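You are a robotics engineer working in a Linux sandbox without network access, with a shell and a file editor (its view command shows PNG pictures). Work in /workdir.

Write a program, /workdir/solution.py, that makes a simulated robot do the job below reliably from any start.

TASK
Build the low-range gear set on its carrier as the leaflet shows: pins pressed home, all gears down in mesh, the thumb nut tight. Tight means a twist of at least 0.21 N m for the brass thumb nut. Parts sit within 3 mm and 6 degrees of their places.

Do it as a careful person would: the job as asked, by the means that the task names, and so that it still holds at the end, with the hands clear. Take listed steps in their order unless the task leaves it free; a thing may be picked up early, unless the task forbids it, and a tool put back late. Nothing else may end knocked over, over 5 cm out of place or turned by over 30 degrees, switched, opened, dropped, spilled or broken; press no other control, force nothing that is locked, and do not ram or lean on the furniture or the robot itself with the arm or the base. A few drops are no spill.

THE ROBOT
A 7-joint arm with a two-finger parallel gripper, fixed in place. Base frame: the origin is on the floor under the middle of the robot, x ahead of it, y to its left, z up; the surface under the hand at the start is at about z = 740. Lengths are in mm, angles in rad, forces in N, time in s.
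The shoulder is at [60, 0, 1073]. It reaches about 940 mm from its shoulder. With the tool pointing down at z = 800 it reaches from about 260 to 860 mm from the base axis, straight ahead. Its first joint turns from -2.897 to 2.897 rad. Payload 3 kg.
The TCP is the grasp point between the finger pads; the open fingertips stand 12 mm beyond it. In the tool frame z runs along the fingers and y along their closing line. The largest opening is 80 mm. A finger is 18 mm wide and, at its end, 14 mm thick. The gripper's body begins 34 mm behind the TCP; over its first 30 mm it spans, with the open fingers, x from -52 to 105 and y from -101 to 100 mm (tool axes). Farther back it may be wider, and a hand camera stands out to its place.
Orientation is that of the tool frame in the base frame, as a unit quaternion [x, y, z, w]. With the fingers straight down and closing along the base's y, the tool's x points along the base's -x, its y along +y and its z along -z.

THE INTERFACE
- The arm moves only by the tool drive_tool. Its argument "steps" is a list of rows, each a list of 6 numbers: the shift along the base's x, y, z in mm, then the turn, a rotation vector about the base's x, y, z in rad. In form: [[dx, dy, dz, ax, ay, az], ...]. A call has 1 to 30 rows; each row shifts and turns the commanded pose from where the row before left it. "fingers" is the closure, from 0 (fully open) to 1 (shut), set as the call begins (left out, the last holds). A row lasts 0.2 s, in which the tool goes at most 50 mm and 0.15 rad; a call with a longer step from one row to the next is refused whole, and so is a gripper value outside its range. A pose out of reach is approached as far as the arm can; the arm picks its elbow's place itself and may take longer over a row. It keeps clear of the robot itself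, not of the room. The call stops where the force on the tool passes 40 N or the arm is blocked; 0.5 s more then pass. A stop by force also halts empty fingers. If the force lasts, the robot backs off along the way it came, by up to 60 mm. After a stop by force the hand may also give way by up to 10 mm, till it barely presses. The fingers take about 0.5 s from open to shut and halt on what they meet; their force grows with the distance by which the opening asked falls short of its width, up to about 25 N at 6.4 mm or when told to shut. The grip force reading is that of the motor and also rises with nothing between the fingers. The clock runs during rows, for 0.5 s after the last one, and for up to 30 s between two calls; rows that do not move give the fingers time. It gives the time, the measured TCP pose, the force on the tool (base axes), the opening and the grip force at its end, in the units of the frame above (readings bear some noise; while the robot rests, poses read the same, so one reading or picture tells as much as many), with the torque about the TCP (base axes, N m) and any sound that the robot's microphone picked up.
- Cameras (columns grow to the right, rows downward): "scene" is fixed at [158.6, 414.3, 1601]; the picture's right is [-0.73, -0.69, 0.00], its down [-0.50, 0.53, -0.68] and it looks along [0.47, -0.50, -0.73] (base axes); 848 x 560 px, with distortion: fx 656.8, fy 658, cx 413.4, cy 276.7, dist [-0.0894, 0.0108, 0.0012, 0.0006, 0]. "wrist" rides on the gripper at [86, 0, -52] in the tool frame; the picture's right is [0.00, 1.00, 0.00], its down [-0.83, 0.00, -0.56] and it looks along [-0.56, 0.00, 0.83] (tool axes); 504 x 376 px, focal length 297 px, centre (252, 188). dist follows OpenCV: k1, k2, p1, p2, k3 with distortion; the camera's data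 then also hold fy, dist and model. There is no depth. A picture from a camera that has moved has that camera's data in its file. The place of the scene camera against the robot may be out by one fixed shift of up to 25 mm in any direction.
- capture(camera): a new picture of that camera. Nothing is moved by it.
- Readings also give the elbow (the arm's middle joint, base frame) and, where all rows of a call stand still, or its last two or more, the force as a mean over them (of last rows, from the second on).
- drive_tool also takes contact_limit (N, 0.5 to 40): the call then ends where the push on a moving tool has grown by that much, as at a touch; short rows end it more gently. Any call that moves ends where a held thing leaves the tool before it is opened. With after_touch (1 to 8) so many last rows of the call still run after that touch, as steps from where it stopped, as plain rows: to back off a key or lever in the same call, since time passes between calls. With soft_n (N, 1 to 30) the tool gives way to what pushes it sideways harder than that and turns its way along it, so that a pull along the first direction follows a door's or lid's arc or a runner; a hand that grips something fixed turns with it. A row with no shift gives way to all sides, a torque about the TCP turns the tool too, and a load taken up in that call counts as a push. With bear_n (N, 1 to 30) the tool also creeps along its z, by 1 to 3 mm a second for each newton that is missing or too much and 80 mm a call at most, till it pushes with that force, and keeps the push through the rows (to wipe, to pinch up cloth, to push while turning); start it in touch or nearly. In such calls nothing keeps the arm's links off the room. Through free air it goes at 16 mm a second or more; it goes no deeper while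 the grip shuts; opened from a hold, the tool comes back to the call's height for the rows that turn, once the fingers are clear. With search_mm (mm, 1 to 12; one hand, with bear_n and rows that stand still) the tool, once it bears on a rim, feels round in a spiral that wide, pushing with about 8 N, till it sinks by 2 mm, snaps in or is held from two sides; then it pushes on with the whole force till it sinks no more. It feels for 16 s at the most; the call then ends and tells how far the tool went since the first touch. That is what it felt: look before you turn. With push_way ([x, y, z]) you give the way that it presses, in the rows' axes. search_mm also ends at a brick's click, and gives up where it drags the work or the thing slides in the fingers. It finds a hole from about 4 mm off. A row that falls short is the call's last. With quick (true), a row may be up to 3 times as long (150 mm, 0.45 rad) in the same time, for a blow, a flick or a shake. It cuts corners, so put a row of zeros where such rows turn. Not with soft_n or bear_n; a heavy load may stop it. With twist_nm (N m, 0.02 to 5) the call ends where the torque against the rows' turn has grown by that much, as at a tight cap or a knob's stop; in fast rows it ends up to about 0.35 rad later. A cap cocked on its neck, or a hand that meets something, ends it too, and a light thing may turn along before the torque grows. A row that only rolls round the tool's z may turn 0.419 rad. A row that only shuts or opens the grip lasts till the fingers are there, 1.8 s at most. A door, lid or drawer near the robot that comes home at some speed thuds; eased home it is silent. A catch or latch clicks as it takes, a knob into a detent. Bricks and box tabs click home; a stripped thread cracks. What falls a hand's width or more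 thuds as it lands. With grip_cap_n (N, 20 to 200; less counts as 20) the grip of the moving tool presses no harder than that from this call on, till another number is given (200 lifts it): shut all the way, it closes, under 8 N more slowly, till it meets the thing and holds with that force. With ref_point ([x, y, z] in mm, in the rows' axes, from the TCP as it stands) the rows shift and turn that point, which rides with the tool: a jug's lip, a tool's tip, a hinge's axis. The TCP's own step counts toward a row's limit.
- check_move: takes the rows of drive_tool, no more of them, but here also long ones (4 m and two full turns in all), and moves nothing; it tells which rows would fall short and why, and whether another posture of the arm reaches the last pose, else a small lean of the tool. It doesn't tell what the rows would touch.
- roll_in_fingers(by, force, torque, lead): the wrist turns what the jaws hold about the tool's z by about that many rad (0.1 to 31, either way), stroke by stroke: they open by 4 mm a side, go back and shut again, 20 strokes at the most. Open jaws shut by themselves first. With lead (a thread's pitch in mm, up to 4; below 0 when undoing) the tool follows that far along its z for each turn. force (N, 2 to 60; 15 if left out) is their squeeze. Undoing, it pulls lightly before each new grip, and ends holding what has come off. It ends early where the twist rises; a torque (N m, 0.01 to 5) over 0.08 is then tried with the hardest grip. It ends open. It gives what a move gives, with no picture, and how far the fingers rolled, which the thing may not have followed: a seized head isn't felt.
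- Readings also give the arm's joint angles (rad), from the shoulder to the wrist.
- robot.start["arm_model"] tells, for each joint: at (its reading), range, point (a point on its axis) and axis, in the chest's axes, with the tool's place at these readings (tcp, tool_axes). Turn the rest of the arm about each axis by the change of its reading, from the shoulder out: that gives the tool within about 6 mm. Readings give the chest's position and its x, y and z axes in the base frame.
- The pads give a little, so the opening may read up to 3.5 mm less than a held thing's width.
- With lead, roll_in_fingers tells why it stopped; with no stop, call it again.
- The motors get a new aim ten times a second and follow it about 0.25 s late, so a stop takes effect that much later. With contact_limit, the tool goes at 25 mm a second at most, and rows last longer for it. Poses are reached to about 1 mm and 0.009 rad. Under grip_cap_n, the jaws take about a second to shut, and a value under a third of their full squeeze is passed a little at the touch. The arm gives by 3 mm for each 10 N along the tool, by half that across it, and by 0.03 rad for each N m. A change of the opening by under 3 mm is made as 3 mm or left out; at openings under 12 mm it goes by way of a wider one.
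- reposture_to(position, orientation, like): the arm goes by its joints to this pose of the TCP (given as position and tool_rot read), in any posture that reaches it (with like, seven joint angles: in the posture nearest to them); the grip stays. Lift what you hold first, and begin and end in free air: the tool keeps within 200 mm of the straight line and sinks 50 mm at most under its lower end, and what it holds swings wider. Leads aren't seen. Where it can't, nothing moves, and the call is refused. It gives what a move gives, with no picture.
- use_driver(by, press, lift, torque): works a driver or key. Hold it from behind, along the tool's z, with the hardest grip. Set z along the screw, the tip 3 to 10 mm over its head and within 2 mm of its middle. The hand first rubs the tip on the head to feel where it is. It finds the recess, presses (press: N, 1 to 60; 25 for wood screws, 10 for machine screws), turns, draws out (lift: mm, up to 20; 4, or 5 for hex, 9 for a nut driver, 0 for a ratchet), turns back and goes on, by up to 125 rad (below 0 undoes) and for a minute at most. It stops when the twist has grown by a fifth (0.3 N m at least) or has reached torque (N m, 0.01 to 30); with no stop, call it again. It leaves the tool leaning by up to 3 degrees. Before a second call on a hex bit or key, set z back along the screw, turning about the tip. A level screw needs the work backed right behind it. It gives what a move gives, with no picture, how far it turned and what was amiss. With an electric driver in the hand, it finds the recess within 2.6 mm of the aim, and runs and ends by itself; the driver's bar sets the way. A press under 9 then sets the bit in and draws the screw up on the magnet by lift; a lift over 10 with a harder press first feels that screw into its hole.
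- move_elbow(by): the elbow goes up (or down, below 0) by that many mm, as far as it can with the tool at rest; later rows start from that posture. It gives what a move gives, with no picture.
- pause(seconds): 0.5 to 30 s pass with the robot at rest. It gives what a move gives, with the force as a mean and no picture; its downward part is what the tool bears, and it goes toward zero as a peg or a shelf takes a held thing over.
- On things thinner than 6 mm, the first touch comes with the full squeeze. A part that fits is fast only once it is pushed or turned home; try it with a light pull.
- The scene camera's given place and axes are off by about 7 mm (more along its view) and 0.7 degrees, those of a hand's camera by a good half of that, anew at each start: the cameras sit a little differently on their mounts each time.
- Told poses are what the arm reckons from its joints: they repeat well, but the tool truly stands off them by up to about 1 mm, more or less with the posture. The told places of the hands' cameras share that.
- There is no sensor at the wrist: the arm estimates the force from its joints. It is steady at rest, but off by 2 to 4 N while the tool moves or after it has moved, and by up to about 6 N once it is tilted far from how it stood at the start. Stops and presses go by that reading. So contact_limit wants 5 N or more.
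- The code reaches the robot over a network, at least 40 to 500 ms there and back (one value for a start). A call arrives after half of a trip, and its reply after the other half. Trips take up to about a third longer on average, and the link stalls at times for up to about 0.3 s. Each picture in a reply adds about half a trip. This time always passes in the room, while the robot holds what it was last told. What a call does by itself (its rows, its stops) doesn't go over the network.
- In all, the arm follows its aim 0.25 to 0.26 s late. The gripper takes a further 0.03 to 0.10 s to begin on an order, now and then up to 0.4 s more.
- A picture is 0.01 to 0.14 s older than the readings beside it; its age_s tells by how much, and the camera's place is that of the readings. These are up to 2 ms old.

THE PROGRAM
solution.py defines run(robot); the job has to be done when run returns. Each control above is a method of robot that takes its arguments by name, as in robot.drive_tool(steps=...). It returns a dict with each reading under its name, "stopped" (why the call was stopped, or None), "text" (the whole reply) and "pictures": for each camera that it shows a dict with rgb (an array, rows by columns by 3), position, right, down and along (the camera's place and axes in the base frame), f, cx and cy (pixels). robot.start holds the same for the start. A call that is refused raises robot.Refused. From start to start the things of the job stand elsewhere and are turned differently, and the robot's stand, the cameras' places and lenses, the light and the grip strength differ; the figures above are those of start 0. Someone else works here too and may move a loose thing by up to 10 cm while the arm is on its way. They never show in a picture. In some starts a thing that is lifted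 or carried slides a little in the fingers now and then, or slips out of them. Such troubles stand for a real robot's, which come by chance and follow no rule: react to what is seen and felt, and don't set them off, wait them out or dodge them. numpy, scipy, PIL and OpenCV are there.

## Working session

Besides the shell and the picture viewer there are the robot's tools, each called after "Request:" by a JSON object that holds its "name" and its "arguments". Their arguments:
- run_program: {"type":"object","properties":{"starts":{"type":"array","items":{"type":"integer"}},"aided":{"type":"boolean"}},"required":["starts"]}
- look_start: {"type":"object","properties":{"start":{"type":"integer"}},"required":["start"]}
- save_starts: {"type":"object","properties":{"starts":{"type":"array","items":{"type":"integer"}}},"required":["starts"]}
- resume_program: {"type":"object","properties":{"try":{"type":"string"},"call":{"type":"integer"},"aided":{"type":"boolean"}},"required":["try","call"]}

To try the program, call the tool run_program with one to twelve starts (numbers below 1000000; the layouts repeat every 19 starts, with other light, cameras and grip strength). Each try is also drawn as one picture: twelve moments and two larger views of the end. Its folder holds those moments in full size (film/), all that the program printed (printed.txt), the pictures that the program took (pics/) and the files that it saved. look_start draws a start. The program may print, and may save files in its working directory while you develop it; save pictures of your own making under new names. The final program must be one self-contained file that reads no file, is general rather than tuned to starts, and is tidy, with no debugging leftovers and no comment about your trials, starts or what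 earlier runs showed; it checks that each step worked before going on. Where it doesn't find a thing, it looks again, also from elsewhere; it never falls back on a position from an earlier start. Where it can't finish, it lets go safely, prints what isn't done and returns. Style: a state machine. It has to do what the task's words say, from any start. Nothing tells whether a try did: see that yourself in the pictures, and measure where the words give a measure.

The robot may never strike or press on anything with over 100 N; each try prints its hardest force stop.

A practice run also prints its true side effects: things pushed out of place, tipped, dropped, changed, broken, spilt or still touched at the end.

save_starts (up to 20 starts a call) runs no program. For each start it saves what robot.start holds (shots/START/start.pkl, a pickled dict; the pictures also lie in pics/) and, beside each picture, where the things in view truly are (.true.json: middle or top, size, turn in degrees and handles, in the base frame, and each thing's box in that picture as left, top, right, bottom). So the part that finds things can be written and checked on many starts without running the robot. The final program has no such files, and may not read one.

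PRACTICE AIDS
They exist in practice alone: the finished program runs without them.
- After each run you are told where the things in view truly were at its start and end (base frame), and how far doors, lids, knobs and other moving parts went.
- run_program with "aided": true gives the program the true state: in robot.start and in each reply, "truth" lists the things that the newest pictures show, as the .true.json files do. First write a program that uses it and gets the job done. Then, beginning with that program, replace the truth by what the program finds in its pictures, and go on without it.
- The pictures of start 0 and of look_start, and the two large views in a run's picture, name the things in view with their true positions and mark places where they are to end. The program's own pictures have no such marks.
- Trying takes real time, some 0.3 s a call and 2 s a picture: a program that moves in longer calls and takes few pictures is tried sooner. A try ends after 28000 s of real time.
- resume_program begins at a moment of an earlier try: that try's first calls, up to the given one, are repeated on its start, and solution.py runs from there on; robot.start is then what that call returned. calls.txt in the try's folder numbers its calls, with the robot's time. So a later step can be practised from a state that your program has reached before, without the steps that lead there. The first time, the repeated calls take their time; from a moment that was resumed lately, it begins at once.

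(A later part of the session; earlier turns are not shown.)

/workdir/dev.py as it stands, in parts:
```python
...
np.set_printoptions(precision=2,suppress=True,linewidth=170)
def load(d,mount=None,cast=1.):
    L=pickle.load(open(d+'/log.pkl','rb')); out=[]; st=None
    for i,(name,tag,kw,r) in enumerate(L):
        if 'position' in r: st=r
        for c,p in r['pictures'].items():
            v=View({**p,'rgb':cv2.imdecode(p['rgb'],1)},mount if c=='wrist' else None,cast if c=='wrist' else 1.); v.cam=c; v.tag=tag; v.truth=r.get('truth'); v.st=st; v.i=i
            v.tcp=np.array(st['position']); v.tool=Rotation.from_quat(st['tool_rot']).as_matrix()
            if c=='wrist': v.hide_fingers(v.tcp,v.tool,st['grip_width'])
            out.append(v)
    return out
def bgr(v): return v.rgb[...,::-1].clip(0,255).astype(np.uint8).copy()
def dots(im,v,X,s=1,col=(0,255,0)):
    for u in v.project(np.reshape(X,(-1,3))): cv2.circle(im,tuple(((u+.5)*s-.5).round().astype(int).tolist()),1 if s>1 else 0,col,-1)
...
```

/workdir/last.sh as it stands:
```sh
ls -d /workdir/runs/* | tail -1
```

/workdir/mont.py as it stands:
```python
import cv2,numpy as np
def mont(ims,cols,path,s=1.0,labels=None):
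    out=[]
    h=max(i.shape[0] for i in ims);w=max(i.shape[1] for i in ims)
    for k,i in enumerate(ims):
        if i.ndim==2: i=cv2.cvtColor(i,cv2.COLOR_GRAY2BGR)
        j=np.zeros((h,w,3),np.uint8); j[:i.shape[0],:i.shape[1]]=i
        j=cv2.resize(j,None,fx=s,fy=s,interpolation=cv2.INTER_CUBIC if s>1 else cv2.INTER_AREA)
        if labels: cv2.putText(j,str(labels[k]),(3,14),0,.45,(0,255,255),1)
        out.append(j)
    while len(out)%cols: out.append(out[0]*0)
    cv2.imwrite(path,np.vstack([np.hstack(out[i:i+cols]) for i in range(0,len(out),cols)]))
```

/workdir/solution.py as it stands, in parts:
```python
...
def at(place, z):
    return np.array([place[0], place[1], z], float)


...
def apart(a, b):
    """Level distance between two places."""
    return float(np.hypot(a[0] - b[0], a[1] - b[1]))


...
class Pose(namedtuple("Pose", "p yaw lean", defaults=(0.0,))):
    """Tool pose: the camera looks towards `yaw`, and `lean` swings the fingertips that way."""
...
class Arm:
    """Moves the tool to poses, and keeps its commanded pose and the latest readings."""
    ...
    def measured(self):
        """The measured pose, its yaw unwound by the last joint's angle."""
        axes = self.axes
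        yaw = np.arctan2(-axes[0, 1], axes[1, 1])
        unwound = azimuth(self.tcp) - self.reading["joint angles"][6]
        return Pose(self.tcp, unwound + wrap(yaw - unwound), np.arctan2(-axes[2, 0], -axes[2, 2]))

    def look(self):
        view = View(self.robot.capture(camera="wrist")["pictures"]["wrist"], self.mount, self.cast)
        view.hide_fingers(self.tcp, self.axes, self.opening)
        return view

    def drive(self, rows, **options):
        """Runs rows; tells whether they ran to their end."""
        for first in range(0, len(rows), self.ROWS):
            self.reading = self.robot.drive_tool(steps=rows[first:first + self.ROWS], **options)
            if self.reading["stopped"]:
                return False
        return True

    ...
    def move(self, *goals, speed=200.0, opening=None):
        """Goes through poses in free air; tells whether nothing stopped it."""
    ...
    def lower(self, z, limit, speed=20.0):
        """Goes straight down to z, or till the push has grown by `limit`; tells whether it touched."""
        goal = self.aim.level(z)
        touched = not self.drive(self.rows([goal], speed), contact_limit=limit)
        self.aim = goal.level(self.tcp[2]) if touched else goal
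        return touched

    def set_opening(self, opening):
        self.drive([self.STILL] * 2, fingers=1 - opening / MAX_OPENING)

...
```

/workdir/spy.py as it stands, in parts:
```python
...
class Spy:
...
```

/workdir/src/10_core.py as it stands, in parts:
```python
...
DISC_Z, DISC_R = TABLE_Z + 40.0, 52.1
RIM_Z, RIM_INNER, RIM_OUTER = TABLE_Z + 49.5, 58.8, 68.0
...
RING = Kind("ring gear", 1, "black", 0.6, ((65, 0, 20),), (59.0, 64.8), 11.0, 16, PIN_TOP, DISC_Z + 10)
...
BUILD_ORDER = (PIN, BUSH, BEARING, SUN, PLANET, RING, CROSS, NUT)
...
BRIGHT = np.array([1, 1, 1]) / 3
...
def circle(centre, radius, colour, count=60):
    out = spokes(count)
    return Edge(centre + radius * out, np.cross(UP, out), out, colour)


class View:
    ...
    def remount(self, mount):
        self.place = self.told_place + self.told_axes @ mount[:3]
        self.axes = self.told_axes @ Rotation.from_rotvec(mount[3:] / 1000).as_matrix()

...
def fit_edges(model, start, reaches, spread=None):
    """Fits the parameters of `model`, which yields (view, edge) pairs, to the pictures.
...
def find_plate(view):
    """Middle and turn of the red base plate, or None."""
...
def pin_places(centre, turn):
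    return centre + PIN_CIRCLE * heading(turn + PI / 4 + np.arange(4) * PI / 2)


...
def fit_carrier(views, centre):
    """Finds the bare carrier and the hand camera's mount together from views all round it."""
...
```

```bash
cd /workdir && grep -n -B2 -A3 -E "pop" runs/00[2-6]*/printed.txt | cut -c1-260; grep -E "snap|pop" runs/009*/printed.txt | cut -c1-220; python3 - <<'EOF'
import pickle
L=pickle.load(open('/workdir/runs/009_start2/log.pkl','rb'))
print(L[128][3]['text']); print(L[306][3]['text']);print(L[308][3]['text']); print(L[68][3]['text'])
EOF
```

```text
runs/005_start0/printed.txt-22-TRUTH [('bronze bush', [589.0, -102.0, 843.0], 158.0, 1, [826.0, 859.0])]
runs/005_start0/printed.txt-23-rel [  0   0 -52] {'contact_limit': 8} -> [587.9, -102.3, 807.4] [-1.4, 0.8, 1.0] [0.08, -0.19, -0.06] 15.3 row 13: the force on the tool changed by as much 
runs/005_start0/printed.txt:24:    ['heard: pop']
runs/005_start0/printed.txt-25-TRUTH [('bronze bush', [589.0, -101.0, 796.0], 158.0, 1, [780.0, 812.0])]
runs/005_start0/printed.txt-26-rel [0 0 0] {'fingers': 0.7} -> [587.8, -102.3, 807.4] [-1.1, 1.0, 0.4] [0.08, -0.18, -0.04] 24.4 
runs/005_start0/printed.txt-27-rel [ 0  0 60] {} -> [587.9, -101.6, 867.3] [-0.3, -0.4, 0.0] [0.12, 0.07, 0.03] 24.4 
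--
runs/005_start0/printed.txt-32-TRUTH [('bronze bush', [590.0, -159.0, 843.0], -19.0, 1, [827.0, 860.0])]
runs/005_start0/printed.txt-33-rel [  0   0 -52] {'contact_limit': 8} -> [588.4, -158.9, 806.9] [-0.6, -0.6, 0.1] [0.13, -0.17, 0.0] 15.3 row 13: the force on the tool changed by as much 
runs/005_start0/printed.txt:34:    ['heard: pop']
runs/005_start0/printed.txt-35-TRUTH [('bronze bush', [589.0, -159.0, 796.0], -18.0, 2, [780.0, 813.0])]
runs/005_start0/printed.txt-36-rel [0 0 0] {'fingers': 0.7} -> [588.5, -158.8, 806.9] [-0.6, -0.6, -0.1] [0.12, -0.18, 0.0] 24.4 
runs/005_start0/printed.txt-37-rel [ 0  0 60] {} -> [587.7, -158.9, 866.6] [-0.6, 0.5, -0.8] [0.23, -0.15, -0.04] 24.4 
--
runs/005_start0/printed.txt-60-TRUTH [('bronze bush', [532.0, -158.0, 796.0], -13.0, 0, [780.0, 812.0]), ('planet gear', [531.0, -160.0, 837.0], -37.0, 0, [827.0, 847.0])]
runs/005_start0/printed.txt-61-rel [  0   0 -44] {'contact_limit': 8} -> [531.6, -159.3, 806.8] [1.2, 1.1, -0.7] [0.15, 0.02, -0.12] 35.1 row 11: the force on the tool changed by as much 
runs/005_start0/printed.txt:62:    ['heard: pop']
runs/005_start0/printed.txt-63-TRUTH [('bronze bush', [531.0, -159.0, 796.0], -12.0, 1, [780.0, 812.0]), ('planet gear', [531.0, -160.0, 801.0], -37.0, 1, [790.0, 811.0])]
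runs/005_start0/printed.txt-64-rel [0 0 0] {'fingers': 0.45} -> [530.9, -158.7, 807.1] [0.6, 0.6, 0.1] [0.14, 0.04, -0.14] 44.1 
runs/005_start0/printed.txt-65-rel [ 0  0 60] {} -> [530.6, -158.4, 866.5] [-0.2, -0.6, -0.7] [0.17, -0.02, -0.01] 44.1 
runs/009_start0/printed.txt:      #67 {'contact_limit': 28} [530.6, -159.2, 811.7] [-2.6, 1.9, 5.8] 9.4 None snap
runs/009_start0/printed.txt:      #129 {'bear_n': 10, 'search_mm': 4} [531.6, -158.0, 804.6] [0.1, -0.2, 0.5] 15.5 stopped in row 3: it sank and bears again, or is held from two sides;  pop
runs/009_start2/printed.txt:      #68 {'bear_n': 28, 'search_mm': 4} [532.9, -102.6, 811.3] [-1.1, 0.8, 3.0] 9.2 stopped in row 3: it sank and bears again, or is held from two sides;  snap
runs/009_start2/printed.txt:      #128 {'contact_limit': 10} [531.1, -101.4, 805.9] [2.0, -0.5, 5.4] 15.2 None pop
time_s: 251.6
position: [531.1, -101.4, 805.9]
tool_rot: [0.924, -0.383, 0.002, -0.002]
contact_force: [2.0, -0.5, 5.4]
ft_torque: [-0.14, 0.2, 0.17]
grip_width: 15.2
grasp_force: 38.8
joint angles: [-0.901, 0.428, 0.606, 2.417, -0.593, 0.428, -2.147]
elbow: [215.9, -121.9, 1331.9]
joints allow a turn about the tool's z of: [5.411, -1.745]
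chest position: [-0.1, -0.0, 1073.0]
chest axes: [[1.0, 0.0, 0.0001], [0.0, 1.0, 0.0], [-0.0001, 0.0, 1.0]]
heard: pop
time_s: 730.2
position: [560.5, -128.4, 848.3]
tool_rot: [0.966, 0.26, 0.002, -0.002]
contact_force: [0.2, 0.8, 0.1]
mean force: [1.49, 2.47, -2.3]
ft_torque: [-0.3, -0.01, 0.1]
grip_width: 43.0
grasp_force: 0.2
joint angles: [0.393, 0.367, -0.611, 2.327, 0.415, 0.548, 2.072]
elbow: [241.1, 23.9, 1344.0]
chest position: [-0.0, -0.0, 1073.0]
chest axes: [[1.0, 0.0, 0.0001], [0.0, 1.0, 0.0], [-0.0001, 0.0, 1.0]]
stops so far: 1, the hardest at 40 N
stopped: the force on the tool passed its limit at 40 N (the readings are from after the stop); the commanded pose is now the measured one
fingers rolled: 3.142
strokes: 2
time_s: 755.2
position: [560.0, -129.6, 848.4]
tool_rot: [-0.326, 0.945, 0.0, 0.001]
contact_force: [0.7, -0.2, 0.0]
mean force: [0.74, -0.14, -0.05]
ft_torque: [-0.12, -0.02, 0.17]
grip_width: 48.2
grasp_force: 0.1
joint angles: [-0.206, 0.293, -0.045, 2.344, 0.03, 0.503, -0.941]
elbow: [226.1, -38.9, 1352.0]
chest position: [-0.0, -0.0, 1073.0]
chest axes: [[1.0, 0.0, 0.0], [0.0, 1.0, 0.0], [0.0, 0.0, 1.0]]
stops so far: 1, the hardest at 40 N
fingers rolled: 0.908
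strokes: 2
stopped: the twist at the wrist rose to the torque asked for
time_s: 134.3
position: [532.9, -102.6, 811.3]
tool_rot: [0.924, -0.382, 0.01, 0.003]
contact_force: [-1.1, 0.8, 3.0]
mean force: [-0.48, 0.28, 9.36]
ft_torque: [-0.02, -0.23, 0.24]
grip_width: 9.2
grasp_force: 38.9
joint angles: [-1.269, 0.604, 0.951, 2.377, -0.981, 0.597, -1.89]
elbow: [189.0, -189.1, 1305.9]
joints allow a turn about the tool's z of: [5.411, -1.92]
the tool went since the first touch: [2.2, -1.5, -10.1]
chest position: [-0.0, -0.0, 1073.0]
chest axes: [[1.0, 0.0, 0.0], [0.0, 1.0, 0.0], [0.0, 0.0, 1.0]]
heard: snap
stopped in row 3: it sank and bears again, or is held from two sides; the commanded pose is now the measured one
```

```bash
cd /workdir && python3 - <<'EOF'
import re
s=open('dev.py').read()
s=s.replace("        for c,p in r['pictures'].items():\n","        inf=r.get('info') or {}\n        if auto and inf: mount,cast=inf['mount'],inf['cast']\n        for c,p in r['pictures'].items():\n").replace("out=[]; st=None","out=[]; st=None; auto=mount is None").replace("v.i=i","v.i=i; v.info=inf; v.kind=KN.get(inf.get('kind'))").replace("def load(","KN={k.name:k for k in BUILD_ORDER}\nTN={'pin':'planet pin','bush':'bronze bush','thumb nut':'brass thumb nut'}\ndef load(")
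open('dev.py','w').write(s)
EOF
cat > t9.py <<'EOF'
from dev import *
V=load(sys.argv[1]); ims=[];lab=[]
for tag in('x_lifted','x_over','x_seated'):
    for k in BUILD_ORDER:
        v=[v for v in V if v.tag==tag and v.kind is k][-1]; ims.append(bgr(v)[120:,152:352] if k is not RING else cv2.resize(bgr(v)[:,:294],(200,256))); lab.append(tag)
mont(ims,8,'v/a.png',1,lab)
EOF
python3 t9.py runs/009_start2
```

```text
(no output)
```

View /workdir/v/a.png

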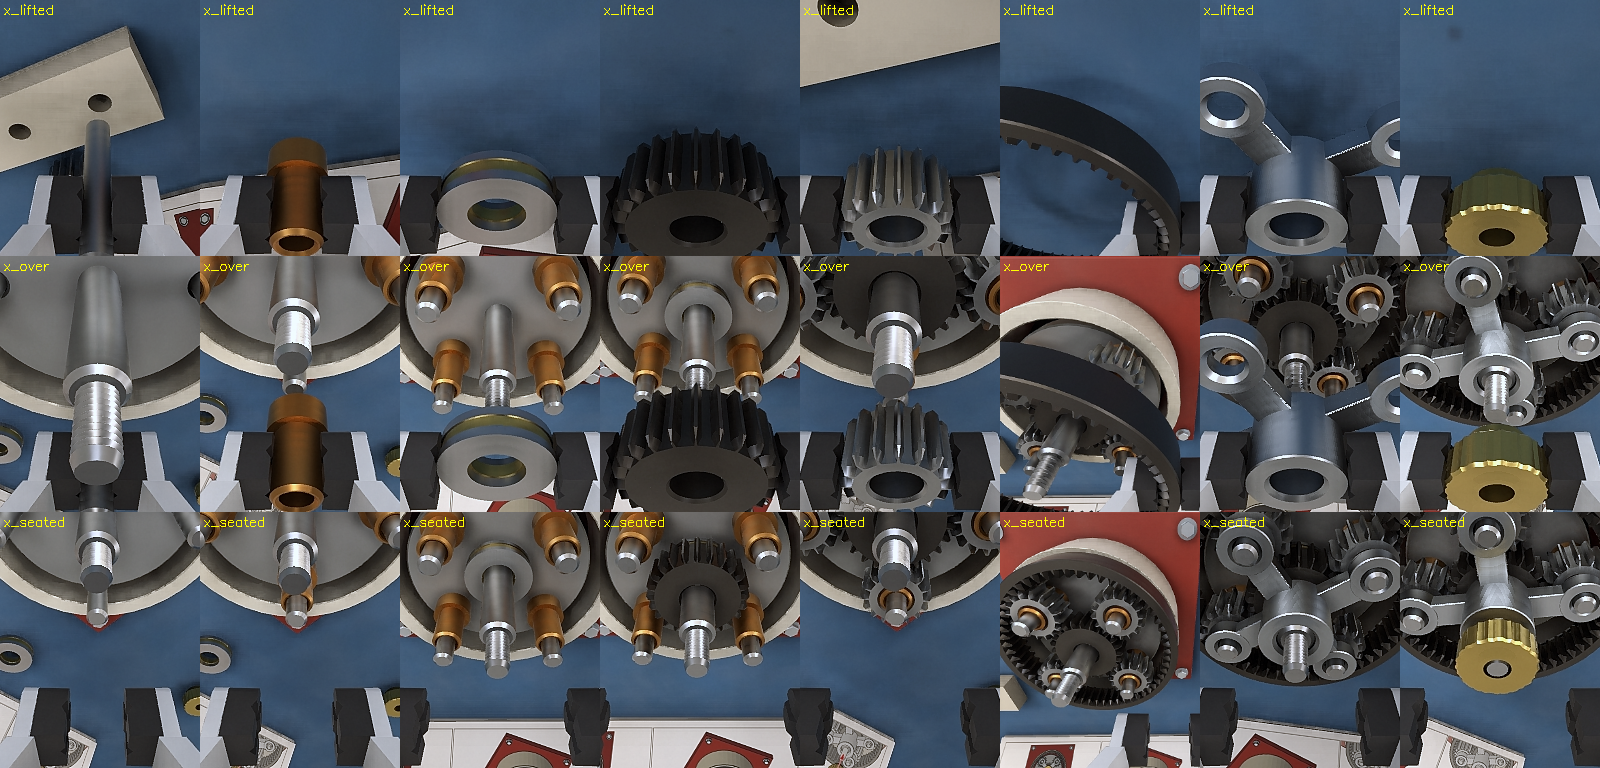

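```bash
cd /workdir && python3 - <<'EOF'
import pickle
L=pickle.load(open('/workdir/runs/009_start2/log.pkl','rb'))
print({k for l in L for t in l[3].get('truth') or [] for k in t}); print(L[131][3]['info'])
EOF
sed -n 125,135p runs/009_start2/calls.txt | cut -c1-150
cat > exp.py <<'EOF'

def run(robot):
    spy=Spy(robot); arm=Arm(spy); P=np.array([531.3,-102.0,0]); y=arm.aim.yaw
    def say(t):
        r=arm.reading; print(t,r['position'],r['contact_force'],r['grip_width'],r.get('heard'),[ (t['centre'],t['foot_top_z'],t['tilt']) for t in r['truth'] if t['name']=='planet pin' and apart(t['centre'],P)<5])
    arm.move(Pose(at(P,860),y),opening=0); arm.move(Pose(at(P,842),y)); arm.look(); say('above')
    arm.lower(822,28,10); say('pressed')
    arm.move(Pose(at(P,845),y),opening=20); arm.move(Pose(at(P,826),y)); arm.set_opening(0); say('gripped')
    for k in range(8):
        arm.drive([[0,0,1,0,0,0],arm.STILL,arm.STILL]); say('pull')
    arm.aim=arm.measured(); arm.lower(815,28,8); say('push')
    arm.set_opening(20); arm.move(Pose(at(P,860),y)); arm.look(); say('end'); print(' '*3000)
EOF
cat src/*.py spy.py exp.py > solution.py
```

```text
{'tilt', 'size', 'yaw', 'centre', 'name', 'foot_top_z'}
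{'mount': array([-0.01255658, -4.92292326,  0.51768228,  2.30244168,  8.0681251 ,
       -7.54595494]), 'cast': array([1.0541334 , 1.0081841 , 0.93768245], dtype=float32), 'kind': 'bush', 'foot': array([ 604.67892901, -364.2835315 ,  740.        ]), 'hold': (array([ 0.81762597,  0.        , 25.80180604]), np.float64(0.5884624755220635)), 'target': array([ 530.67894624, -101.21776188,  780.        ]), 'centre': array([ 558.94190566, -129.52332891,  780.        ]), 'turn': np.float64(-0.0007532033641353467), 'left': 10}
125 240.5 s drive_tool
126 246.4 s drive_tool
127 246.7 s capture
128 251.6 s drive_tool
129 253.3 s drive_tool
130 255.2 s drive_tool
131 255.6 s capture
132 257.4 s drive_tool
133 262.9 s drive_tool
134 263.3 s capture
135 264.8 s drive_tool
```

Request:
{"name": "resume_program", "arguments": {"try": "009_start2", "call": 130, "aided": true}}

```text
start 2: the program ran to its end; ended at 284 s after 19 calls; force stops 0; side effects: none; picture: runs/010_start2/film.png
truly, at the start (base frame, mm): bronze bush middle [606.0, -365.0, 756.0], turned 13.0 degrees; planet gear middle [579.0, -498.0, 750.0], turned -132.0 degrees; bronze bush middle [443.0, -501.0, 756.0], turned -169.0 degrees; planet gear middle [731.0, -334.0, 750.0], turned -17.0 degrees; bronze bush middle [520.0, -292.0, 756.0], turned -150.0 degrees; planet gear middle [444.0, -363.0, 750.0], turned 45.0 degrees; bronze bush middle [734.0, -161.0, 756.0], turned 113.0 degrees; planet gear middle [577.0, -310.0, 750.0], turned -57.0 degrees; thrust bearing middle [722.0, -78.0, 745.0], turned -41.0 degrees; sun gear middle [797.0, 204.0, 750.0], turned 134.0 degrees; ring gear middle [479.0, 42.0, 750.0], turned 133.0 degrees; carrier cross middle [526.0, 204.0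, 752.0], turned 100.0 degrees; planet pin middle [670.0, -289.0, 770.0], turned -90.0 degrees; planet pin middle [670.0, -333.0, 770.0], turned -90.0 degrees; planet pin middle [670.0, -377.0, 770.0], turned -90.0 degrees; planet pin middle [670.0, -421.0, 770.0], turned -90.0 degrees
truly, at the end (base frame, mm): bronze bush middle [532.0, -102.0, 796.0], turned -179.0 degrees; planet gear middle [579.0, -498.0, 750.0], turned -132.0 degrees; bronze bush middle [531.0, -158.0, 796.0], turned 122.0 degrees; bronze bush middle [588.0, -158.0, 796.0], turned -141.0 degrees; planet gear middle [444.0, -363.0, 750.0], turned 45.0 degrees; bronze bush middle [734.0, -161.0, 756.0], turned 113.0 degrees; planet gear middle [577.0, -310.0, 750.0], turned -57.0 degrees; thrust bearing middle [722.0, -78.0, 745.0], turned -41.0 degrees; sun gear middle [797.0, 204.0, 750.0], turned 134.0 degrees; ring gear middle [479.0, 42.0, 750.0], turned 133.0 degrees; carrier cross middle [526.0, 204.0, 752.0], turned 100.0 degrees; planet pin middle [588.0, -102.0, 798.0], turned -19.0 degrees; planet pin middle [532.0, -102.0, 796.0], turned 79.0 degrees; planet pin middle [531.0, -158.0, 798.0], turned -169.0 degrees; planet pin middle [588.0, -158.0, 798.0], turned -105.0 degrees; brass thumb nut middle [640.0, 90.0, 748.0], turned 25.0 degrees
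```

```bash
cd /workdir && cut -c1-200 $(sh last.sh)/printed.txt
```

```text
above [531.3, -102.1, 842.1] [-0.3, 0.6, 0.1] 0.0 None [([531.0, -102.0, 796.0], [770.0, 823.0], 1)]
      #4 {'contact_limit': 28} [531.9, -101.8, 835.2] [-1.1, 0.0, -0.3] 0.0 stopped in row 10: the force on the tool changed by as much as was ask snap
pressed [531.9, -101.8, 835.2] [-1.1, 0.0, -0.3] 0.0 snap [([532.0, -102.0, 796.0], [770.0, 823.0], 0)]
      #7 {'fingers': 1.0} [531.3, -101.8, 825.4] [3.5, 1.3, -0.2] 9.0 None pop
gripped [531.3, -101.8, 825.4] [3.5, 1.3, -0.2] 9.0 pop [([531.0, -102.0, 796.0], [770.0, 823.0], 0)]
pull [531.3, -101.8, 826.6] [1.3, 0.1, -0.5] 9.0 None [([531.0, -102.0, 798.0], [771.0, 824.0], 0)]
pull [531.4, -101.9, 827.8] [0.9, 0.1, -0.8] 9.0 None [([531.0, -102.0, 799.0], [772.0, 825.0], 0)]
pull [531.4, -102.1, 828.5] [1.1, -0.1, -1.4] 9.0 None [([531.0, -102.0, 800.0], [773.0, 826.0], 0)]
pull [531.5, -102.0, 829.3] [0.6, 0.0, -1.1] 9.0 None [([531.0, -102.0, 800.0], [774.0, 827.0], 0)]
pull [531.4, -102.0, 830.4] [0.4, 0.3, -1.3] 9.0 None [([531.0, -102.0, 801.0], [775.0, 828.0], 0)]
pull [531.3, -102.2, 831.6] [0.3, 0.2, -1.9] 9.0 None [([531.0, -102.0, 803.0], [776.0, 829.0], 0)]
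pull [531.3, -101.9, 832.4] [0.2, 0.4, -1.8] 9.0 None [([531.0, -102.0, 804.0], [777.0, 830.0], 0)]
pull [531.5, -101.9, 833.6] [0.7, 0.1, -2.1] 9.0 None [([531.0, -102.0, 804.0], [778.0, 831.0], 0)]
      #16 {'contact_limit': 28} [531.9, -101.5, 824.4] [-1.2, 1.7, 0.6] 9.0 stopped in row 12: the force on the tool changed by as much as was ask snap
push [531.9, -101.5, 824.4] [-1.2, 1.7, 0.6] 9.0 snap [([532.0, -102.0, 796.0], [770.0, 823.0], 0)]
end [531.3, -102.2, 859.7] [0.1, 0.7, -0.1] 20.0 None [([532.0, -102.0, 796.0], [770.0, 823.0], 0)]
                                                                                                                                                                                                        
```

```bash
cd /workdir && cat > t10.py <<'EOF'
from dev import *
R=[];ims=[]
for d in sorted(glob.glob('runs/007*')+glob.glob('runs/009*')):
    V=load(d,np.zeros(6)); vs=[v for v in V if v.cam=='wrist' and v.tag in('plate','cal','locate_carrier')]
    c,pt=find_plate(vs[0]); c,turn,m,sh=fit_carrier(vs,c)
    def model(x):
        for v in vs:
            v.remount(x[3:9])
            yield v,circle(at(x,x[9]),x[10],BRIGHT,90)
            yield v,circle(at(x,x[11]),x[12],-BRIGHT,90)
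            yield v,circle(at(x,x[13]),x[14],-BRIGHT,90)
            for h in pin_places(at(x,780),x[2]): yield v,circle(h,x[15],BRIGHT,40)
    x,s2=fit_edges(model,np.r_[c[:2],turn,m,RIM_Z,RIM_INNER,RIM_Z,RIM_OUTER,780,DISC_R,6],(3,2,1.5),[20,20,.2,8,8,8,15,15,15]+[5]*7)
    print(d[5:],m,x[3:9]-m,x[9:],round(sh,2),round(s2,2)); R.append(np.r_[m,x[3:]])
    v=vs[2]; im=cv2.resize(bgr(v),None,fx=3,fy=3,interpolation=cv2.INTER_CUBIC); [dots(im,v,e.points,3) for w,e in model(x) if w is v]; ims.append(im[:620,380:1130])
print(np.mean(R,0)); print(np.std(R,0)); mont(ims[:4],2,'v/a.png')
EOF
python3 t10.py
```

```text
007_start1 [ 3.75  0.77 -0.97  4.23 -8.25 -3.58] [-0.05 -0.   -0.1  -0.33  0.18  0.87] [789.54  58.63 789.69  68.02 780.12  52.31   5.89] 0.87 0.88
007_start10 [-1.09 -3.86  0.04 -3.38 -4.46  6.3 ] [ 0.01 -0.02 -0.01 -0.12 -0.01 -0.45] [789.34  58.87 789.6   67.94 780.14  52.11   6.19] 0.88 0.88
007_start12 [ 1.91  3.18 -1.65  1.43 -3.4  -5.33] [ 0.02 -0.05 -0.03 -0.54  0.03 -1.07] [789.5   58.72 789.68  67.96 780.26  52.18   6.  ] 0.89 0.89
007_start13 [-1.01 -2.69 -1.11  0.74  6.77  7.84] [ 0.01  0.03 -0.2  -0.18 -0.08  0.71] [789.43  58.81 789.69  68.02 780.21  52.19   5.99] 0.88 0.88
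007_start16 [ 4.73  2.08  6.57 -5.34  5.04  5.49] [ 0.   -0.03 -0.08 -0.31 -0.03  0.04] [789.46  58.8  789.61  67.98 780.09  52.19   6.08] 0.87 0.86
007_start18 [-2.36 -2.94  0.87  3.48  1.4   6.49] [-0.01 -0.03 -0.17 -0.53  0.11 -0.64] [789.49  58.77 789.71  67.99 780.26  52.23   5.95] 0.88 0.88
007_start3 [ 0.56 -2.81 -0.29  0.79 -0.8  -8.2 ] [ 0.   -0.01 -0.04 -0.27  0.06 -0.71] [789.46  58.78 789.71  67.94 780.21  52.16   6.1 ] 0.87 0.87
007_start5 [-1.66 -2.34  7.36 -4.84 -0.27  4.59] [ 0.02 -0.02 -0.08 -0.17 -0.17  0.37] [789.3   58.84 789.62  67.96 780.13  52.18   6.14] 0.88 0.87
007_start7 [-2.83  1.36  4.7  -0.34 12.8  -3.92] [-0.23 -0.   -0.11 -0.31  1.3  -0.54] [789.43  58.68 789.63  68.06 780.12  52.28   5.92] 0.85 0.86
007_start9 [-4.64 -1.04 13.17 -0.59  0.46 -0.19] [ 0.01  0.02 -0.16 -0.25 -0.01 -0.54] [789.39  58.8  789.69  68.01 780.17  52.23   5.99] 0.87 0.87
009_start0 [-3.48  0.4   2.25 -5.45  7.64  0.12] [ 0.01  0.03 -0.06 -0.03  0.02 -0.65] [789.43  58.8  789.63  67.97 780.17  52.15   6.12] 0.9 0.9
009_start2 [-0.01 -4.92  0.52  2.3   8.07 -7.55] [ 0.02  0.    0.01 -0.07 -0.05 -0.43] [789.38  58.87 789.64  67.9  780.11  52.08   6.24] 0.88 0.89
[ -0.51  -1.07   2.62  -0.58   2.08   0.17  -0.53  -1.07   2.54  -0.84   2.2   -0.08 789.43  58.78 789.66  67.98 780.17  52.19   6.05]
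[2.73 2.46 4.3  3.27 5.84 5.59 2.74 2.46 4.28 3.19 6.01 5.84 0.07 0.07 0.04 0.04 0.05 0.06 0.11]
```

View /workdir/v/a.png

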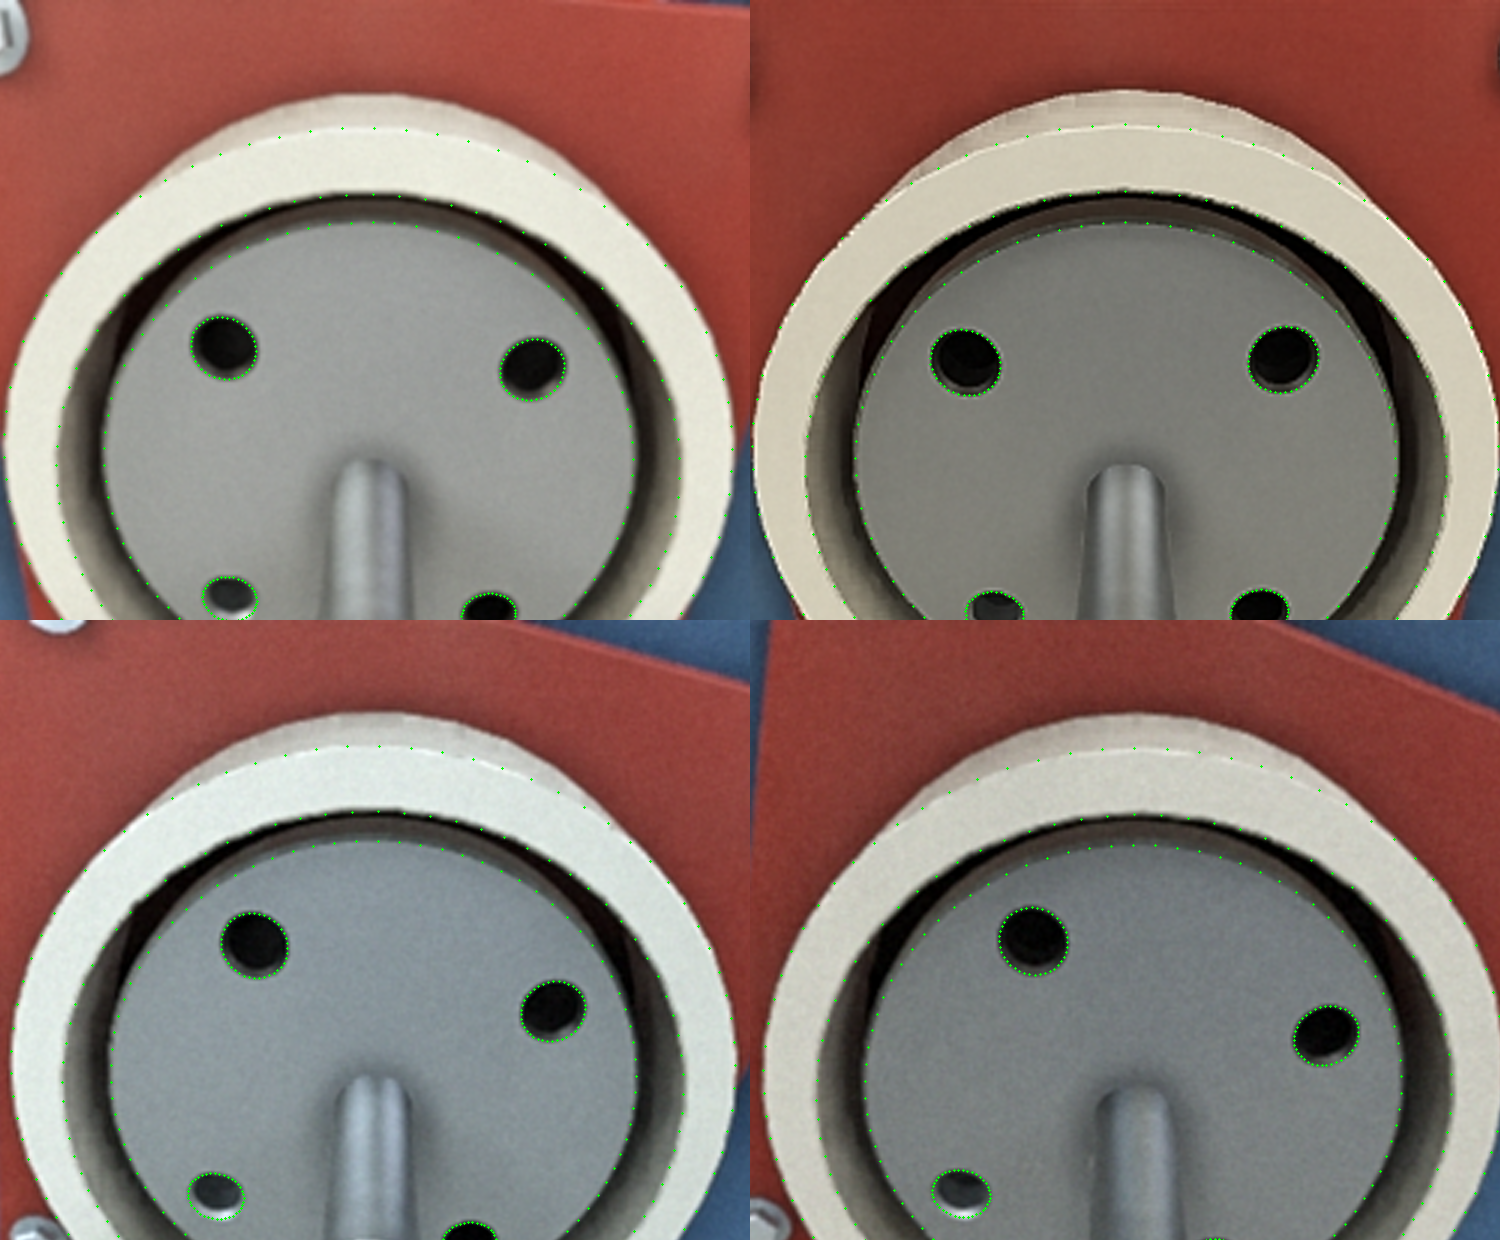

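```bash
cd /workdir && python3 - <<'EOF'
from dev import *
for d in ('runs/009_start0','runs/009_start2'):
    L=pickle.load(open(d+'/log.pkl','rb'))
    p=np.array(L[0][3]['position']); R=Rotation.from_quat(L[0][3]['tool_rot'])
    for i,(n,tag,kw,r) in enumerate(L):
        if n!='drive_tool': continue
        if r['stopped']: break
        for s in kw['steps']: p=p+s[:3]; R=Rotation.from_rotvec(s[3:])*R
        if 26<i<70: print(i,tag,np.sum(kw['steps'],0)[:3].round(),r['position']-p,(1000*(Rotation.from_quat(r['tool_rot'])*R.inv()).as_rotvec()).round(),r['contact_force'],r['joint angles'][2])
EOF
```

```text
27 sight [ 240.   -1. -194.] [ 0.88  1.37 -0.4 ] [ 1. -3. -5.] [0.2, 0.2, 0.3] 1.044
29 pick [ -2.  -0. -20.] [ 1.66  2.02 -0.2 ] [ 1. -3. -5.] [-0.2, 0.3, -0.8] 1.019
30 pick [  0.   0. -30.] [ 1.36  1.92 -0.9 ] [ 1. -3. -5.] [1.0, 0.3, 0.9] 0.983
31 pick [0. 0. 0.] [ 1.36  1.92 -0.6 ] [ 1. -3. -5.] [1.0, 0.3, 1.4] 0.983
32 pick [ 0.  0. 30.] [ 1.16  1.72 -0.7 ] [ 1. -3. -5.] [-0.3, -0.5, -0.6] 1.028
34 carry [  0.   0. 101.] [ 1.06  1.92 -0.7 ] [ 1. -3. -5.] [-0.9, 0.0, -0.2] 1.107
35 carry [-63. 359. -83.] [ 1.37  1.88 -0.6 ] [-3.  3. -2.] [0.5, -0.5, -0.4] 1.285
37 fit [  0.   0. -24.] [0.97 2.58 2.8 ] [-1.  4. -2.] [-1.7, -0.5, 8.2] 1.237
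38 fit [0. 0. 0.] [0.97 2.58 3.  ] [-1.  4. -2.] [0.4, -0.2, -0.1] 1.237
39 check_seat [ 0.  0. 67.] [ 1.37  2.48 -0.7 ] [-1.  4. -2.] [0.6, 0.2, 0.0] 1.377
41 sight [ 0.  0. 40.] [ 1.27  1.98 -0.3 ] [-1.  4. -2.] [1.2, -1.2, -1.4] 1.461
42 sight [  65. -271.  -81.] [ 1.8   2.58 -0.8 ] [ 2.  1. -3.] [-0.7, 0.5, -0.5] 1.044
44 pick [ -2.  -1. -19.] [ 1.88  2.3  -0.2 ] [ 4.  3. -4.] [-0.1, 0.5, 0.1] 1.018
45 pick [  0.   0. -30.] [ 2.08  2.1  -0.4 ] [ 4.  1. -4.] [0.3, 0.5, 0.6] 0.974
46 pick [0. 0. 0.] [ 2.08  2.2  -0.6 ] [ 4.  1. -4.] [0.5, 0.6, 0.1] 0.974
47 pick [ 0.  0. 30.] [ 1.68  1.9  -1.4 ] [ 4.  3. -4.] [-1.2, 0.4, -0.8] 1.014
49 carry [  0.   0. 101.] [ 1.58  2.   -1.1 ] [ 0. -2. -4.] [0.5, 0.3, -0.5] 1.136
50 carry [-64. 214. -83.] [ 2.04  1.95 -0.9 ] [1. 5. 2.] [0.1, 1.0, -0.1] 1.143
52 fit [  0.   0. -24.] [2.14 2.55 2.  ] [1. 5. 2.] [-1.5, 1.6, 8.9] 1.091
53 fit [0. 0. 0.] [2.14 2.55 2.1 ] [1. 5. 2.] [0.9, 1.0, 0.6] 1.093
54 check_seat [ 0.  0. 66.] [ 2.34  2.25 -0.6 ] [1. 5. 2.] [0.1, 1.0, -0.2] 1.236
56 sight [ 0.  0. 40.] [ 2.44  2.45 -0.4 ] [1. 5. 2.] [0.0, -0.3, 0.1] 1.333
57 sight [  65. -258.  -81.] [ 2.56  2.9  -0.1 ] [-1.  1. -6.] [0.2, 0.5, 0.4] 1.03
59 pick [ -1.  -0. -20.] [ 2.52  2.73 -0.3 ] [-1.  1. -6.] [-0.3, 1.0, -0.5] 1.004
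60 pick [  0.   0. -30.] [ 2.62  2.73 -1.  ] [-1.  1. -6.] [-0.9, 0.4, 0.3] 0.984
61 pick [0. 0. 0.] [ 2.62  2.63 -1.  ] [-1.  1. -6.] [-0.9, 0.5, 0.2] 0.984
62 pick [ 0.  0. 30.] [ 2.12  2.93 -1.  ] [-1.  1. -6.] [1.1, -0.5, 0.0] 1.004
64 carry [  0.   0. 101.] [ 2.62  3.23 -1.  ] [-1.  1. -6.] [0.5, 0.5, -0.4] 1.096
65 carry [-121.  258.  -83.] [ 1.46  2.16 -0.6 ] [-2.  1. -1.] [0.4, -0.1, 0.0] 0.529
67 fit [  0.   0. -24.] [0.76 2.76 0.6 ] [ 1. -0.  2.] [-2.6, 1.9, 5.8] 0.412
68 fit [0. 0. 0.] [0.66 2.76 0.6 ] [-2.  1.  2.] [0.6, 0.6, 1.0] 0.41
69 check_seat [ 0.  0. 67.] [ 1.76  2.76 -0.5 ] [-1. -1. -1.] [-0.4, 0.6, -1.1] 0.449
27 sight [ 256.   39. -194.] [-0.25 -2.07 -0.4 ] [-2. -2. -3.] [0.7, 0.0, 0.5] 1.035
29 pick [ -0.  -0. -20.] [ 0.09 -2.95  0.4 ] [ 1. -1.  4.] [-0.2, -0.2, 0.0] 1.037
30 pick [  0.   0. -30.] [-0.11 -2.55 -0.3 ] [ 1. -1.  4.] [-0.9, 0.3, 0.9] 0.998
31 pick [0. 0. 0.] [-0.21 -2.55 -0.4 ] [ 1. -1.  4.] [-1.0, 0.1, 1.0] 0.998
32 pick [ 0.  0. 30.] [-0.61 -2.85 -0.5 ] [ 1. -1.  4.] [0.0, 0.5, -1.3] 1.016
34 carry [  0.   0. 101.] [-0.61 -2.65 -0.3 ] [ 1. -1.  4.] [0.7, 0.8, -1.1] 1.124
35 carry [-82. 263. -83.] [-0.08 -2.74 -0.5 ] [2. 1. 0.] [-0.8, 0.3, -0.1] 1.161
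37 fit [  0.   0. -24.] [ 0.42 -3.04  1.6 ] [2. 1. 0.] [-0.7, 0.1, 5.9] 1.107
38 fit [0. 0. 0.] [ 0.42 -3.14  1.7 ] [2. 2. 0.] [0.1, -0.3, 1.2] 1.107
39 check_seat [ 0.  0. 66.] [-0.08 -2.74  0.4 ] [2. 1. 0.] [0.6, 0.0, -0.5] 1.258
41 sight [ 0.  0. 40.] [ 0.12 -2.44 -0.3 ] [2. 1. 0.] [1.2, 1.3, 0.2] 1.346
42 sight [  82. -219.  -81.] [-0.18 -2.77 -0.3 ] [-1. -1.  3.] [0.4, 1.3, 1.4] 1.042
44 pick [ -0.   1. -20.] [-0.55 -2.74 -0.3 ] [-1. -1.  3.] [1.0, -1.0, 0.0] 1.014
45 pick [  0.   0. -30.] [-0.45 -2.54 -0.7 ] [-1. -1.  3.] [0.0, 1.5, 0.7] 0.974
46 pick [0. 0. 0.] [-0.45 -2.74 -0.5 ] [-1. -1.  3.] [0.2, 1.3, 1.0] 0.974
47 pick [ 0.  0. 30.] [-0.15 -2.24 -0.9 ] [-1. -1.  3.] [-0.8, -0.6, -0.9] 1.014
49 carry [  0.   0. 101.] [ 0.15 -2.64 -0.8 ] [2. 1. 3.] [-0.2, 1.8, -2.5] 1.127
50 carry [-139.  218.  -83.] [-0.66 -2.95 -0.8 ] [ 2. -0. -0.] [0.2, -0.7, 1.3] 0.527
52 fit [  0.   0. -24.] [ 0.94 -2.55  1.6 ] [ 3. -2. -0.] [1.5, 1.5, 5.1] 0.408
53 fit [0. 0. 0.] [ 0.84 -2.35  1.7 ] [ 3. -2.  2.] [0.3, 0.2, 0.3] 0.41
54 check_seat [ 0.  0. 66.] [-0.56 -2.65 -0.3 ] [ 3. -2.  2.] [1.0, 0.5, 0.0] 0.442
56 sight [ 0.  0. 40.] [-0.56 -2.85 -0.4 ] [ 3. -2. -0.] [-0.3, 2.2, -1.0] 0.461
57 sight [ 139. -175.  -81.] [-0.8  -2.87 -0.4 ] [-0.  1.  7.] [-0.6, 1.0, 0.0] 0.464
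59 pick [ -0.   1. -20.] [-0.8  -3.03 -0.3 ] [-0.  1.  7.] [-1.5, 0.2, -0.6] 0.447
60 pick [  0.   0. -30.] [-0.1  -2.83 -1.  ] [-0.  1.  7.] [0.7, 0.3, 1.8] 0.419
61 pick [0. 0. 0.] [-0.2  -2.93 -1.  ] [-0.  1.  7.] [0.7, 0.3, 1.8] 0.419
62 pick [ 0.  0. 30.] [-0.6  -2.93 -1.  ] [-0.  1.  7.] [-0.1, 0.3, -1.6] 0.461
64 carry [  0.   0. 101.] [-0.9  -2.43 -0.9 ] [-0.  1.  7.] [-0.5, 0.9, -2.1] 0.508
65 carry [-139.  231.  -83.] [-1.06 -2.05 -0.4 ] [ 3. -0.  1.] [0.9, 0.9, 0.7] 1.061
```

```bash
cd /workdir && python3 - <<'EOF'
from dev import *
for d in ('runs/009_start2','runs/007_start3','runs/007_start9'):
    L=pickle.load(open(d+'/log.pkl','rb'))
    p=np.array(L[0][3]['position']); R=Rotation.from_quat(L[0][3]['tool_rot'])
    for i,(n,tag,kw,r) in enumerate(L):
        if n!='drive_tool': continue
        if r['stopped']: break
        for s in kw['steps']: p=p+s[:3]; R=Rotation.from_rotvec(s[3:])*R
        if i<(27 if '009' in d else 34): print(i,len(kw['steps']),np.sum(kw['steps'],0)[[0,1,2,5]].round(1),r['position']-p,(1000*(Rotation.from_quat(r['tool_rot'])*R.inv()).as_rotvec()).round(),r['joint angles'][2])
EOF
```

```text
1 11 [156.7 324.5 -42.9  -0.2] [ 0.41 -0.79  0.4 ] [-2.  4.  0.] 0.438
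3 12 [ 101.   -35.9 -148.    -1.5] [ 0.15 -1.41 -1.  ] [ 3.  5. -0.] 0.524
5 12 [-0.1  1.4  1.   1.5] [ 0.4  -1.62 -0.7 ] [5. 2. 6.] 0.745
7 12 [0.  0.  0.  1.5] [ 0.4  -1.52 -0.5 ] [-1.  2.  1.] 1.012
9 12 [0.  0.  0.  1.5] [ 0.5  -1.52 -0.5 ] [-5. -1. -2.] 1.227
11 5 [  0.   0. 148.   0.] [ 0.3  -0.82 -0.6 ] [-0.  2. -2.] 1.682
12 28 [-326.3 -144.5    0.    -3.8] [ 0.36 -2.62 -0.5 ] [ 2. -3. -4.] 2.096
14 8 [142.2 195.5   0.    0.8] [ 0.24 -2.69 -0.7 ] [-2. -1. -3.] 2.135
16 8 [-29.2 240.    0.    0.8] [-0.28 -2.96 -0.8 ] [-5.  1.  3.] 2.208
18 8 [243.   73.6  -0.2  -0.1] [-0.33 -2.43 -0.1 ] [1. 2. 4.] 1.525
20 8 [  46.8 -248.8    0.    -0.4] [-0.35 -2.55  0.  ] [-2. -3.  3.] 1.529
22 8 [ -63.6 -245.     0.    -0.4] [-0.94 -3.03 -0.4 ] [5. 2. 6.] 1.527
24 8 [-161.9 -194.6    0.    -0.4] [-0.52 -3.23 -0.3 ] [-0. -3.  3.] 1.525
26 2 [0. 0. 0. 0.] [-0.32 -2.93 -0.3 ] [-0. -3.  3.] 1.525
1 12 [171.5 356.1 -80.    0. ] [-0.03  0.53 -0.4 ] [ 4.  0. -1.] -0.325
3 12 [  98.    10.5 -148.    -1.5] [-0.2  0.8 -0.9] [-0. -1. -1.] -0.305
5 12 [0.  0.  0.  1.5] [ 0.1  0.6 -0.9] [ 0. -0. -1.] -0.077
7 12 [0.  0.  0.  1.5] [-0.4  0.8 -1. ] [-2. -3. -3.] 0.099
9 12 [0.  0.  0.  1.5] [ 0.2  0.5 -0.9] [ 0.  2. -2.] 0.332
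11 23 [ -1.4  -0.9 148.   -3. ] [-0.79  1.87 -1.3 ] [-2.  4. -1.] 0.112
12 11 [-302.5 -239.9    0.    -0.8] [-1.77  1.46 -1.4 ] [-1.  3.  1.] -0.216
14 8 [ 82.8 227.1   0.    0.8] [-1.29  1.75 -1.6 ] [-4. -0.  3.] 0.044
16 8 [-94.2 222.6   0.    0.7] [-1.79  1.12 -1.5 ] [ 0. -1. -5.] 0.293
18 8 [213.4 136.1   0.   -0.1] [-1.45  0.71 -1.3 ] [ 2.  2. -5.] 0.347
20 8 [ 113.6 -226.2    0.    -0.4] [-1.64  0.44 -1.7 ] [4. 0. 1.] 0.131
22 8 [   6.4 -253.1    0.    -0.4] [-1.84  0.41 -1.4 ] [-2. -2.  0.] -0.087
24 8 [-102.  -231.7    0.    -0.4] [-2.55  0.2  -1.7 ] [1. 2. 2.] -0.307
26 6 [ 39.6 154.4 -30.    0.3] [-2.03  1.   -1.1 ] [-3. -5. -0.] -0.169
27 6 [   0.    0. -178.    0.] [-2.43  0.9  -1.4 ] [-0. -2.  0.] -0.131
29 6 [  0.   0. 178.   0.] [-2.63  1.6  -0.9 ] [-0. -2.  0.] -0.175
30 6 [-109.6  151.5    0.     0.3] [-2.65  0.95 -1.2 ] [ 2. -2. -4.] -0.04
31 6 [   0.    0. -190.    0.] [-1.95  0.95 -1.6 ] [ 2.  0. -6.] -0.037
33 6 [  0.   0. 190.   0.] [-1.95  0.75 -1.  ] [ 2. -2. -6.] -0.047
1 6 [-62.6 125.8 -91.5   0.1] [-0.51  0.1   0.1 ] [-0.  0.  1.] 0.12
3 12 [ 104.2   23.7 -148.    -1.5] [ 0.3  0.9 -0.6] [-1. -1.  2.] 0.218
5 12 [0.  0.  0.  1.5] [ 0.6  0.6 -0.1] [-2.  2. -1.] 0.372
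7 12 [0.  0.  0.  1.5] [ 0.7  0.7 -0.3] [-0. -1.  1.] 0.599
9 12 [0.  0.  0.  1.5] [ 0.7  0.7 -0.2] [-2. -4. -2.] 0.848
11 23 [  2.2  -4.9 148.   -3. ] [-0.19  1.17 -0.9 ] [ 0. -2. -1.] 0.726
12 10 [-231.1 -261.6    0.    -0.8] [-0.27  0.65 -1.4 ] [3. 3. 3.] 0.312
14 8 [ 59.3 234.4   0.    0.8] [ 0.77  1.59 -1.1 ] [-2.  0.  1.] 0.557
16 8 [-116.4  211.9    0.     0.7] [-0.03  0.91 -1.4 ] [-1.  1.  1.] 0.752
18 8 [198.4 157.1   0.   -0.1] [ 0.68  0.68 -0.7 ] [-2. -0. -1.] 1.161
20 8 [ 136.  -213.5    0.    -0.4] [-0.16  0.36 -1.6 ] [4. 3. 4.] 1.014
22 8 [  32.2 -251.1    0.    -0.4] [-0.01  0.46 -1.7 ] [ 6. -2. -1.] 0.824
24 8 [ -77.9 -240.9    0.    -0.4] [-0.25  0.53 -0.9 ] [ 6. -2. -1.] 0.644
26 6 [-14.4 178.9 -30.    0.3] [ 0.23  1.38 -0.8 ] [-2.  0.  1.] 0.75
27 6 [   0.    0. -178.    0.] [-0.27  1.48 -1.8 ] [-0. -0.  1.] 0.581
29 6 [  0.   0. 178.   0.] [ 0.43  1.18 -1.4 ] [-0. -0.  1.] 0.784
30 9 [156.9 250.6   0.    0.4] [ 0.49  0.36 -1.3 ] [2. 0. 3.] 0.857
31 6 [   0.    0. -190.    0.] [-0.11  0.36 -0.9 ] [ 2. -2.  1.] 0.674
33 6 [  0.   0. 190.   0.] [ 0.39  0.16 -1.2 ] [ 2. -2.  1.] 0.862
```

```bash
cd /workdir && python3 - <<'EOF'
from dev import *
for d in sorted(glob.glob('runs/00[79]*')):
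  L=pickle.load(open(d+'/log.pkl','rb')); out=[]
  for dp,dr in((9,9),(1,3),(1,4)):
    p=np.array(L[0][3]['position']); R=Rotation.from_quat(L[0][3]['tool_rot']); E=[]
    for i,(n,tag,kw,r) in enumerate(L):
        if n!='drive_tool': continue
        if r['stopped']: break
        for s in kw['steps']: p=p+np.round(s[:3],dp); R=Rotation.from_rotvec(np.round(s[3:],dr))*R
        if tag!='fit': E.append(np.r_[r['position']-p,1000*(Rotation.from_quat(r['tool_rot'])*R.inv()).as_rotvec()])
    out.append(np.sqrt(np.mean(np.square(E),0)))
  print(d[5:],*out)
EOF
```

```text
007_start1 [0.45 1.71 0.95 2.1  1.93 3.19] [ 0.3   0.28  0.42  2.1   1.93 10.78] [0.3  0.28 0.42 2.1  1.93 4.01]
007_start10 [0.47 0.39 1.56 1.77 3.26 3.11] [0.29 0.33 0.29 2.35 4.04 4.42] [0.29 0.33 0.29 1.76 3.17 3.97]
007_start12 [0.34 1.1  1.32 2.39 1.96 2.31] [0.35 0.36 0.32 2.39 1.96 4.87] [0.35 0.36 0.32 2.39 1.96 3.27]
007_start13 [0.46 1.24 1.43 2.31 3.06 2.56] [0.46 0.38 0.32 2.31 3.06 7.22] [0.46 0.38 0.32 2.31 3.06 3.04]
007_start16 [1.08 0.5  1.01 1.61 2.54 2.47] [0.35 0.37 0.35 1.61 2.54 7.92] [0.35 0.37 0.35 1.61 2.54 2.45]
007_start18 [0.56 0.33 1.56 2.07 1.95 2.05] [0.3  0.27 0.34 2.34 2.42 2.51] [0.3  0.27 0.34 2.06 1.98 2.24]
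007_start3 [2.03 0.99 1.35 2.43 2.03 2.76] [0.32 0.33 0.35 2.43 2.03 7.65] [0.32 0.33 0.35 2.43 2.03 2.36]
007_start5 [1.68 0.97 0.91 2.26 1.92 1.92] [0.32 0.33 0.3  2.26 1.92 4.83] [0.32 0.33 0.3  2.26 1.92 2.39]
007_start7 [1.   0.75 0.78 2.92 1.76 2.9 ] [0.3  0.45 0.31 2.92 1.76 9.26] [0.3  0.45 0.31 2.92 1.76 3.71]
007_start9 [0.55 0.89 1.09 2.67 2.16 2.45] [0.38 0.39 0.27 2.62 3.   3.88] [0.38 0.39 0.27 2.63 2.15 4.04]
009_start0 [1.45 2.25 0.99 2.04 2.48 4.05] [ 0.4   0.31  0.3   3.72  2.8  21.96] [0.4  0.31 0.3  2.04 2.49 3.9 ]
009_start2 [0.48 2.55 0.58 2.11 1.89 3.97] [0.29 0.33 0.24 2.55 3.08 4.1 ] [0.29 0.33 0.24 2.13 1.87 4.26]
```

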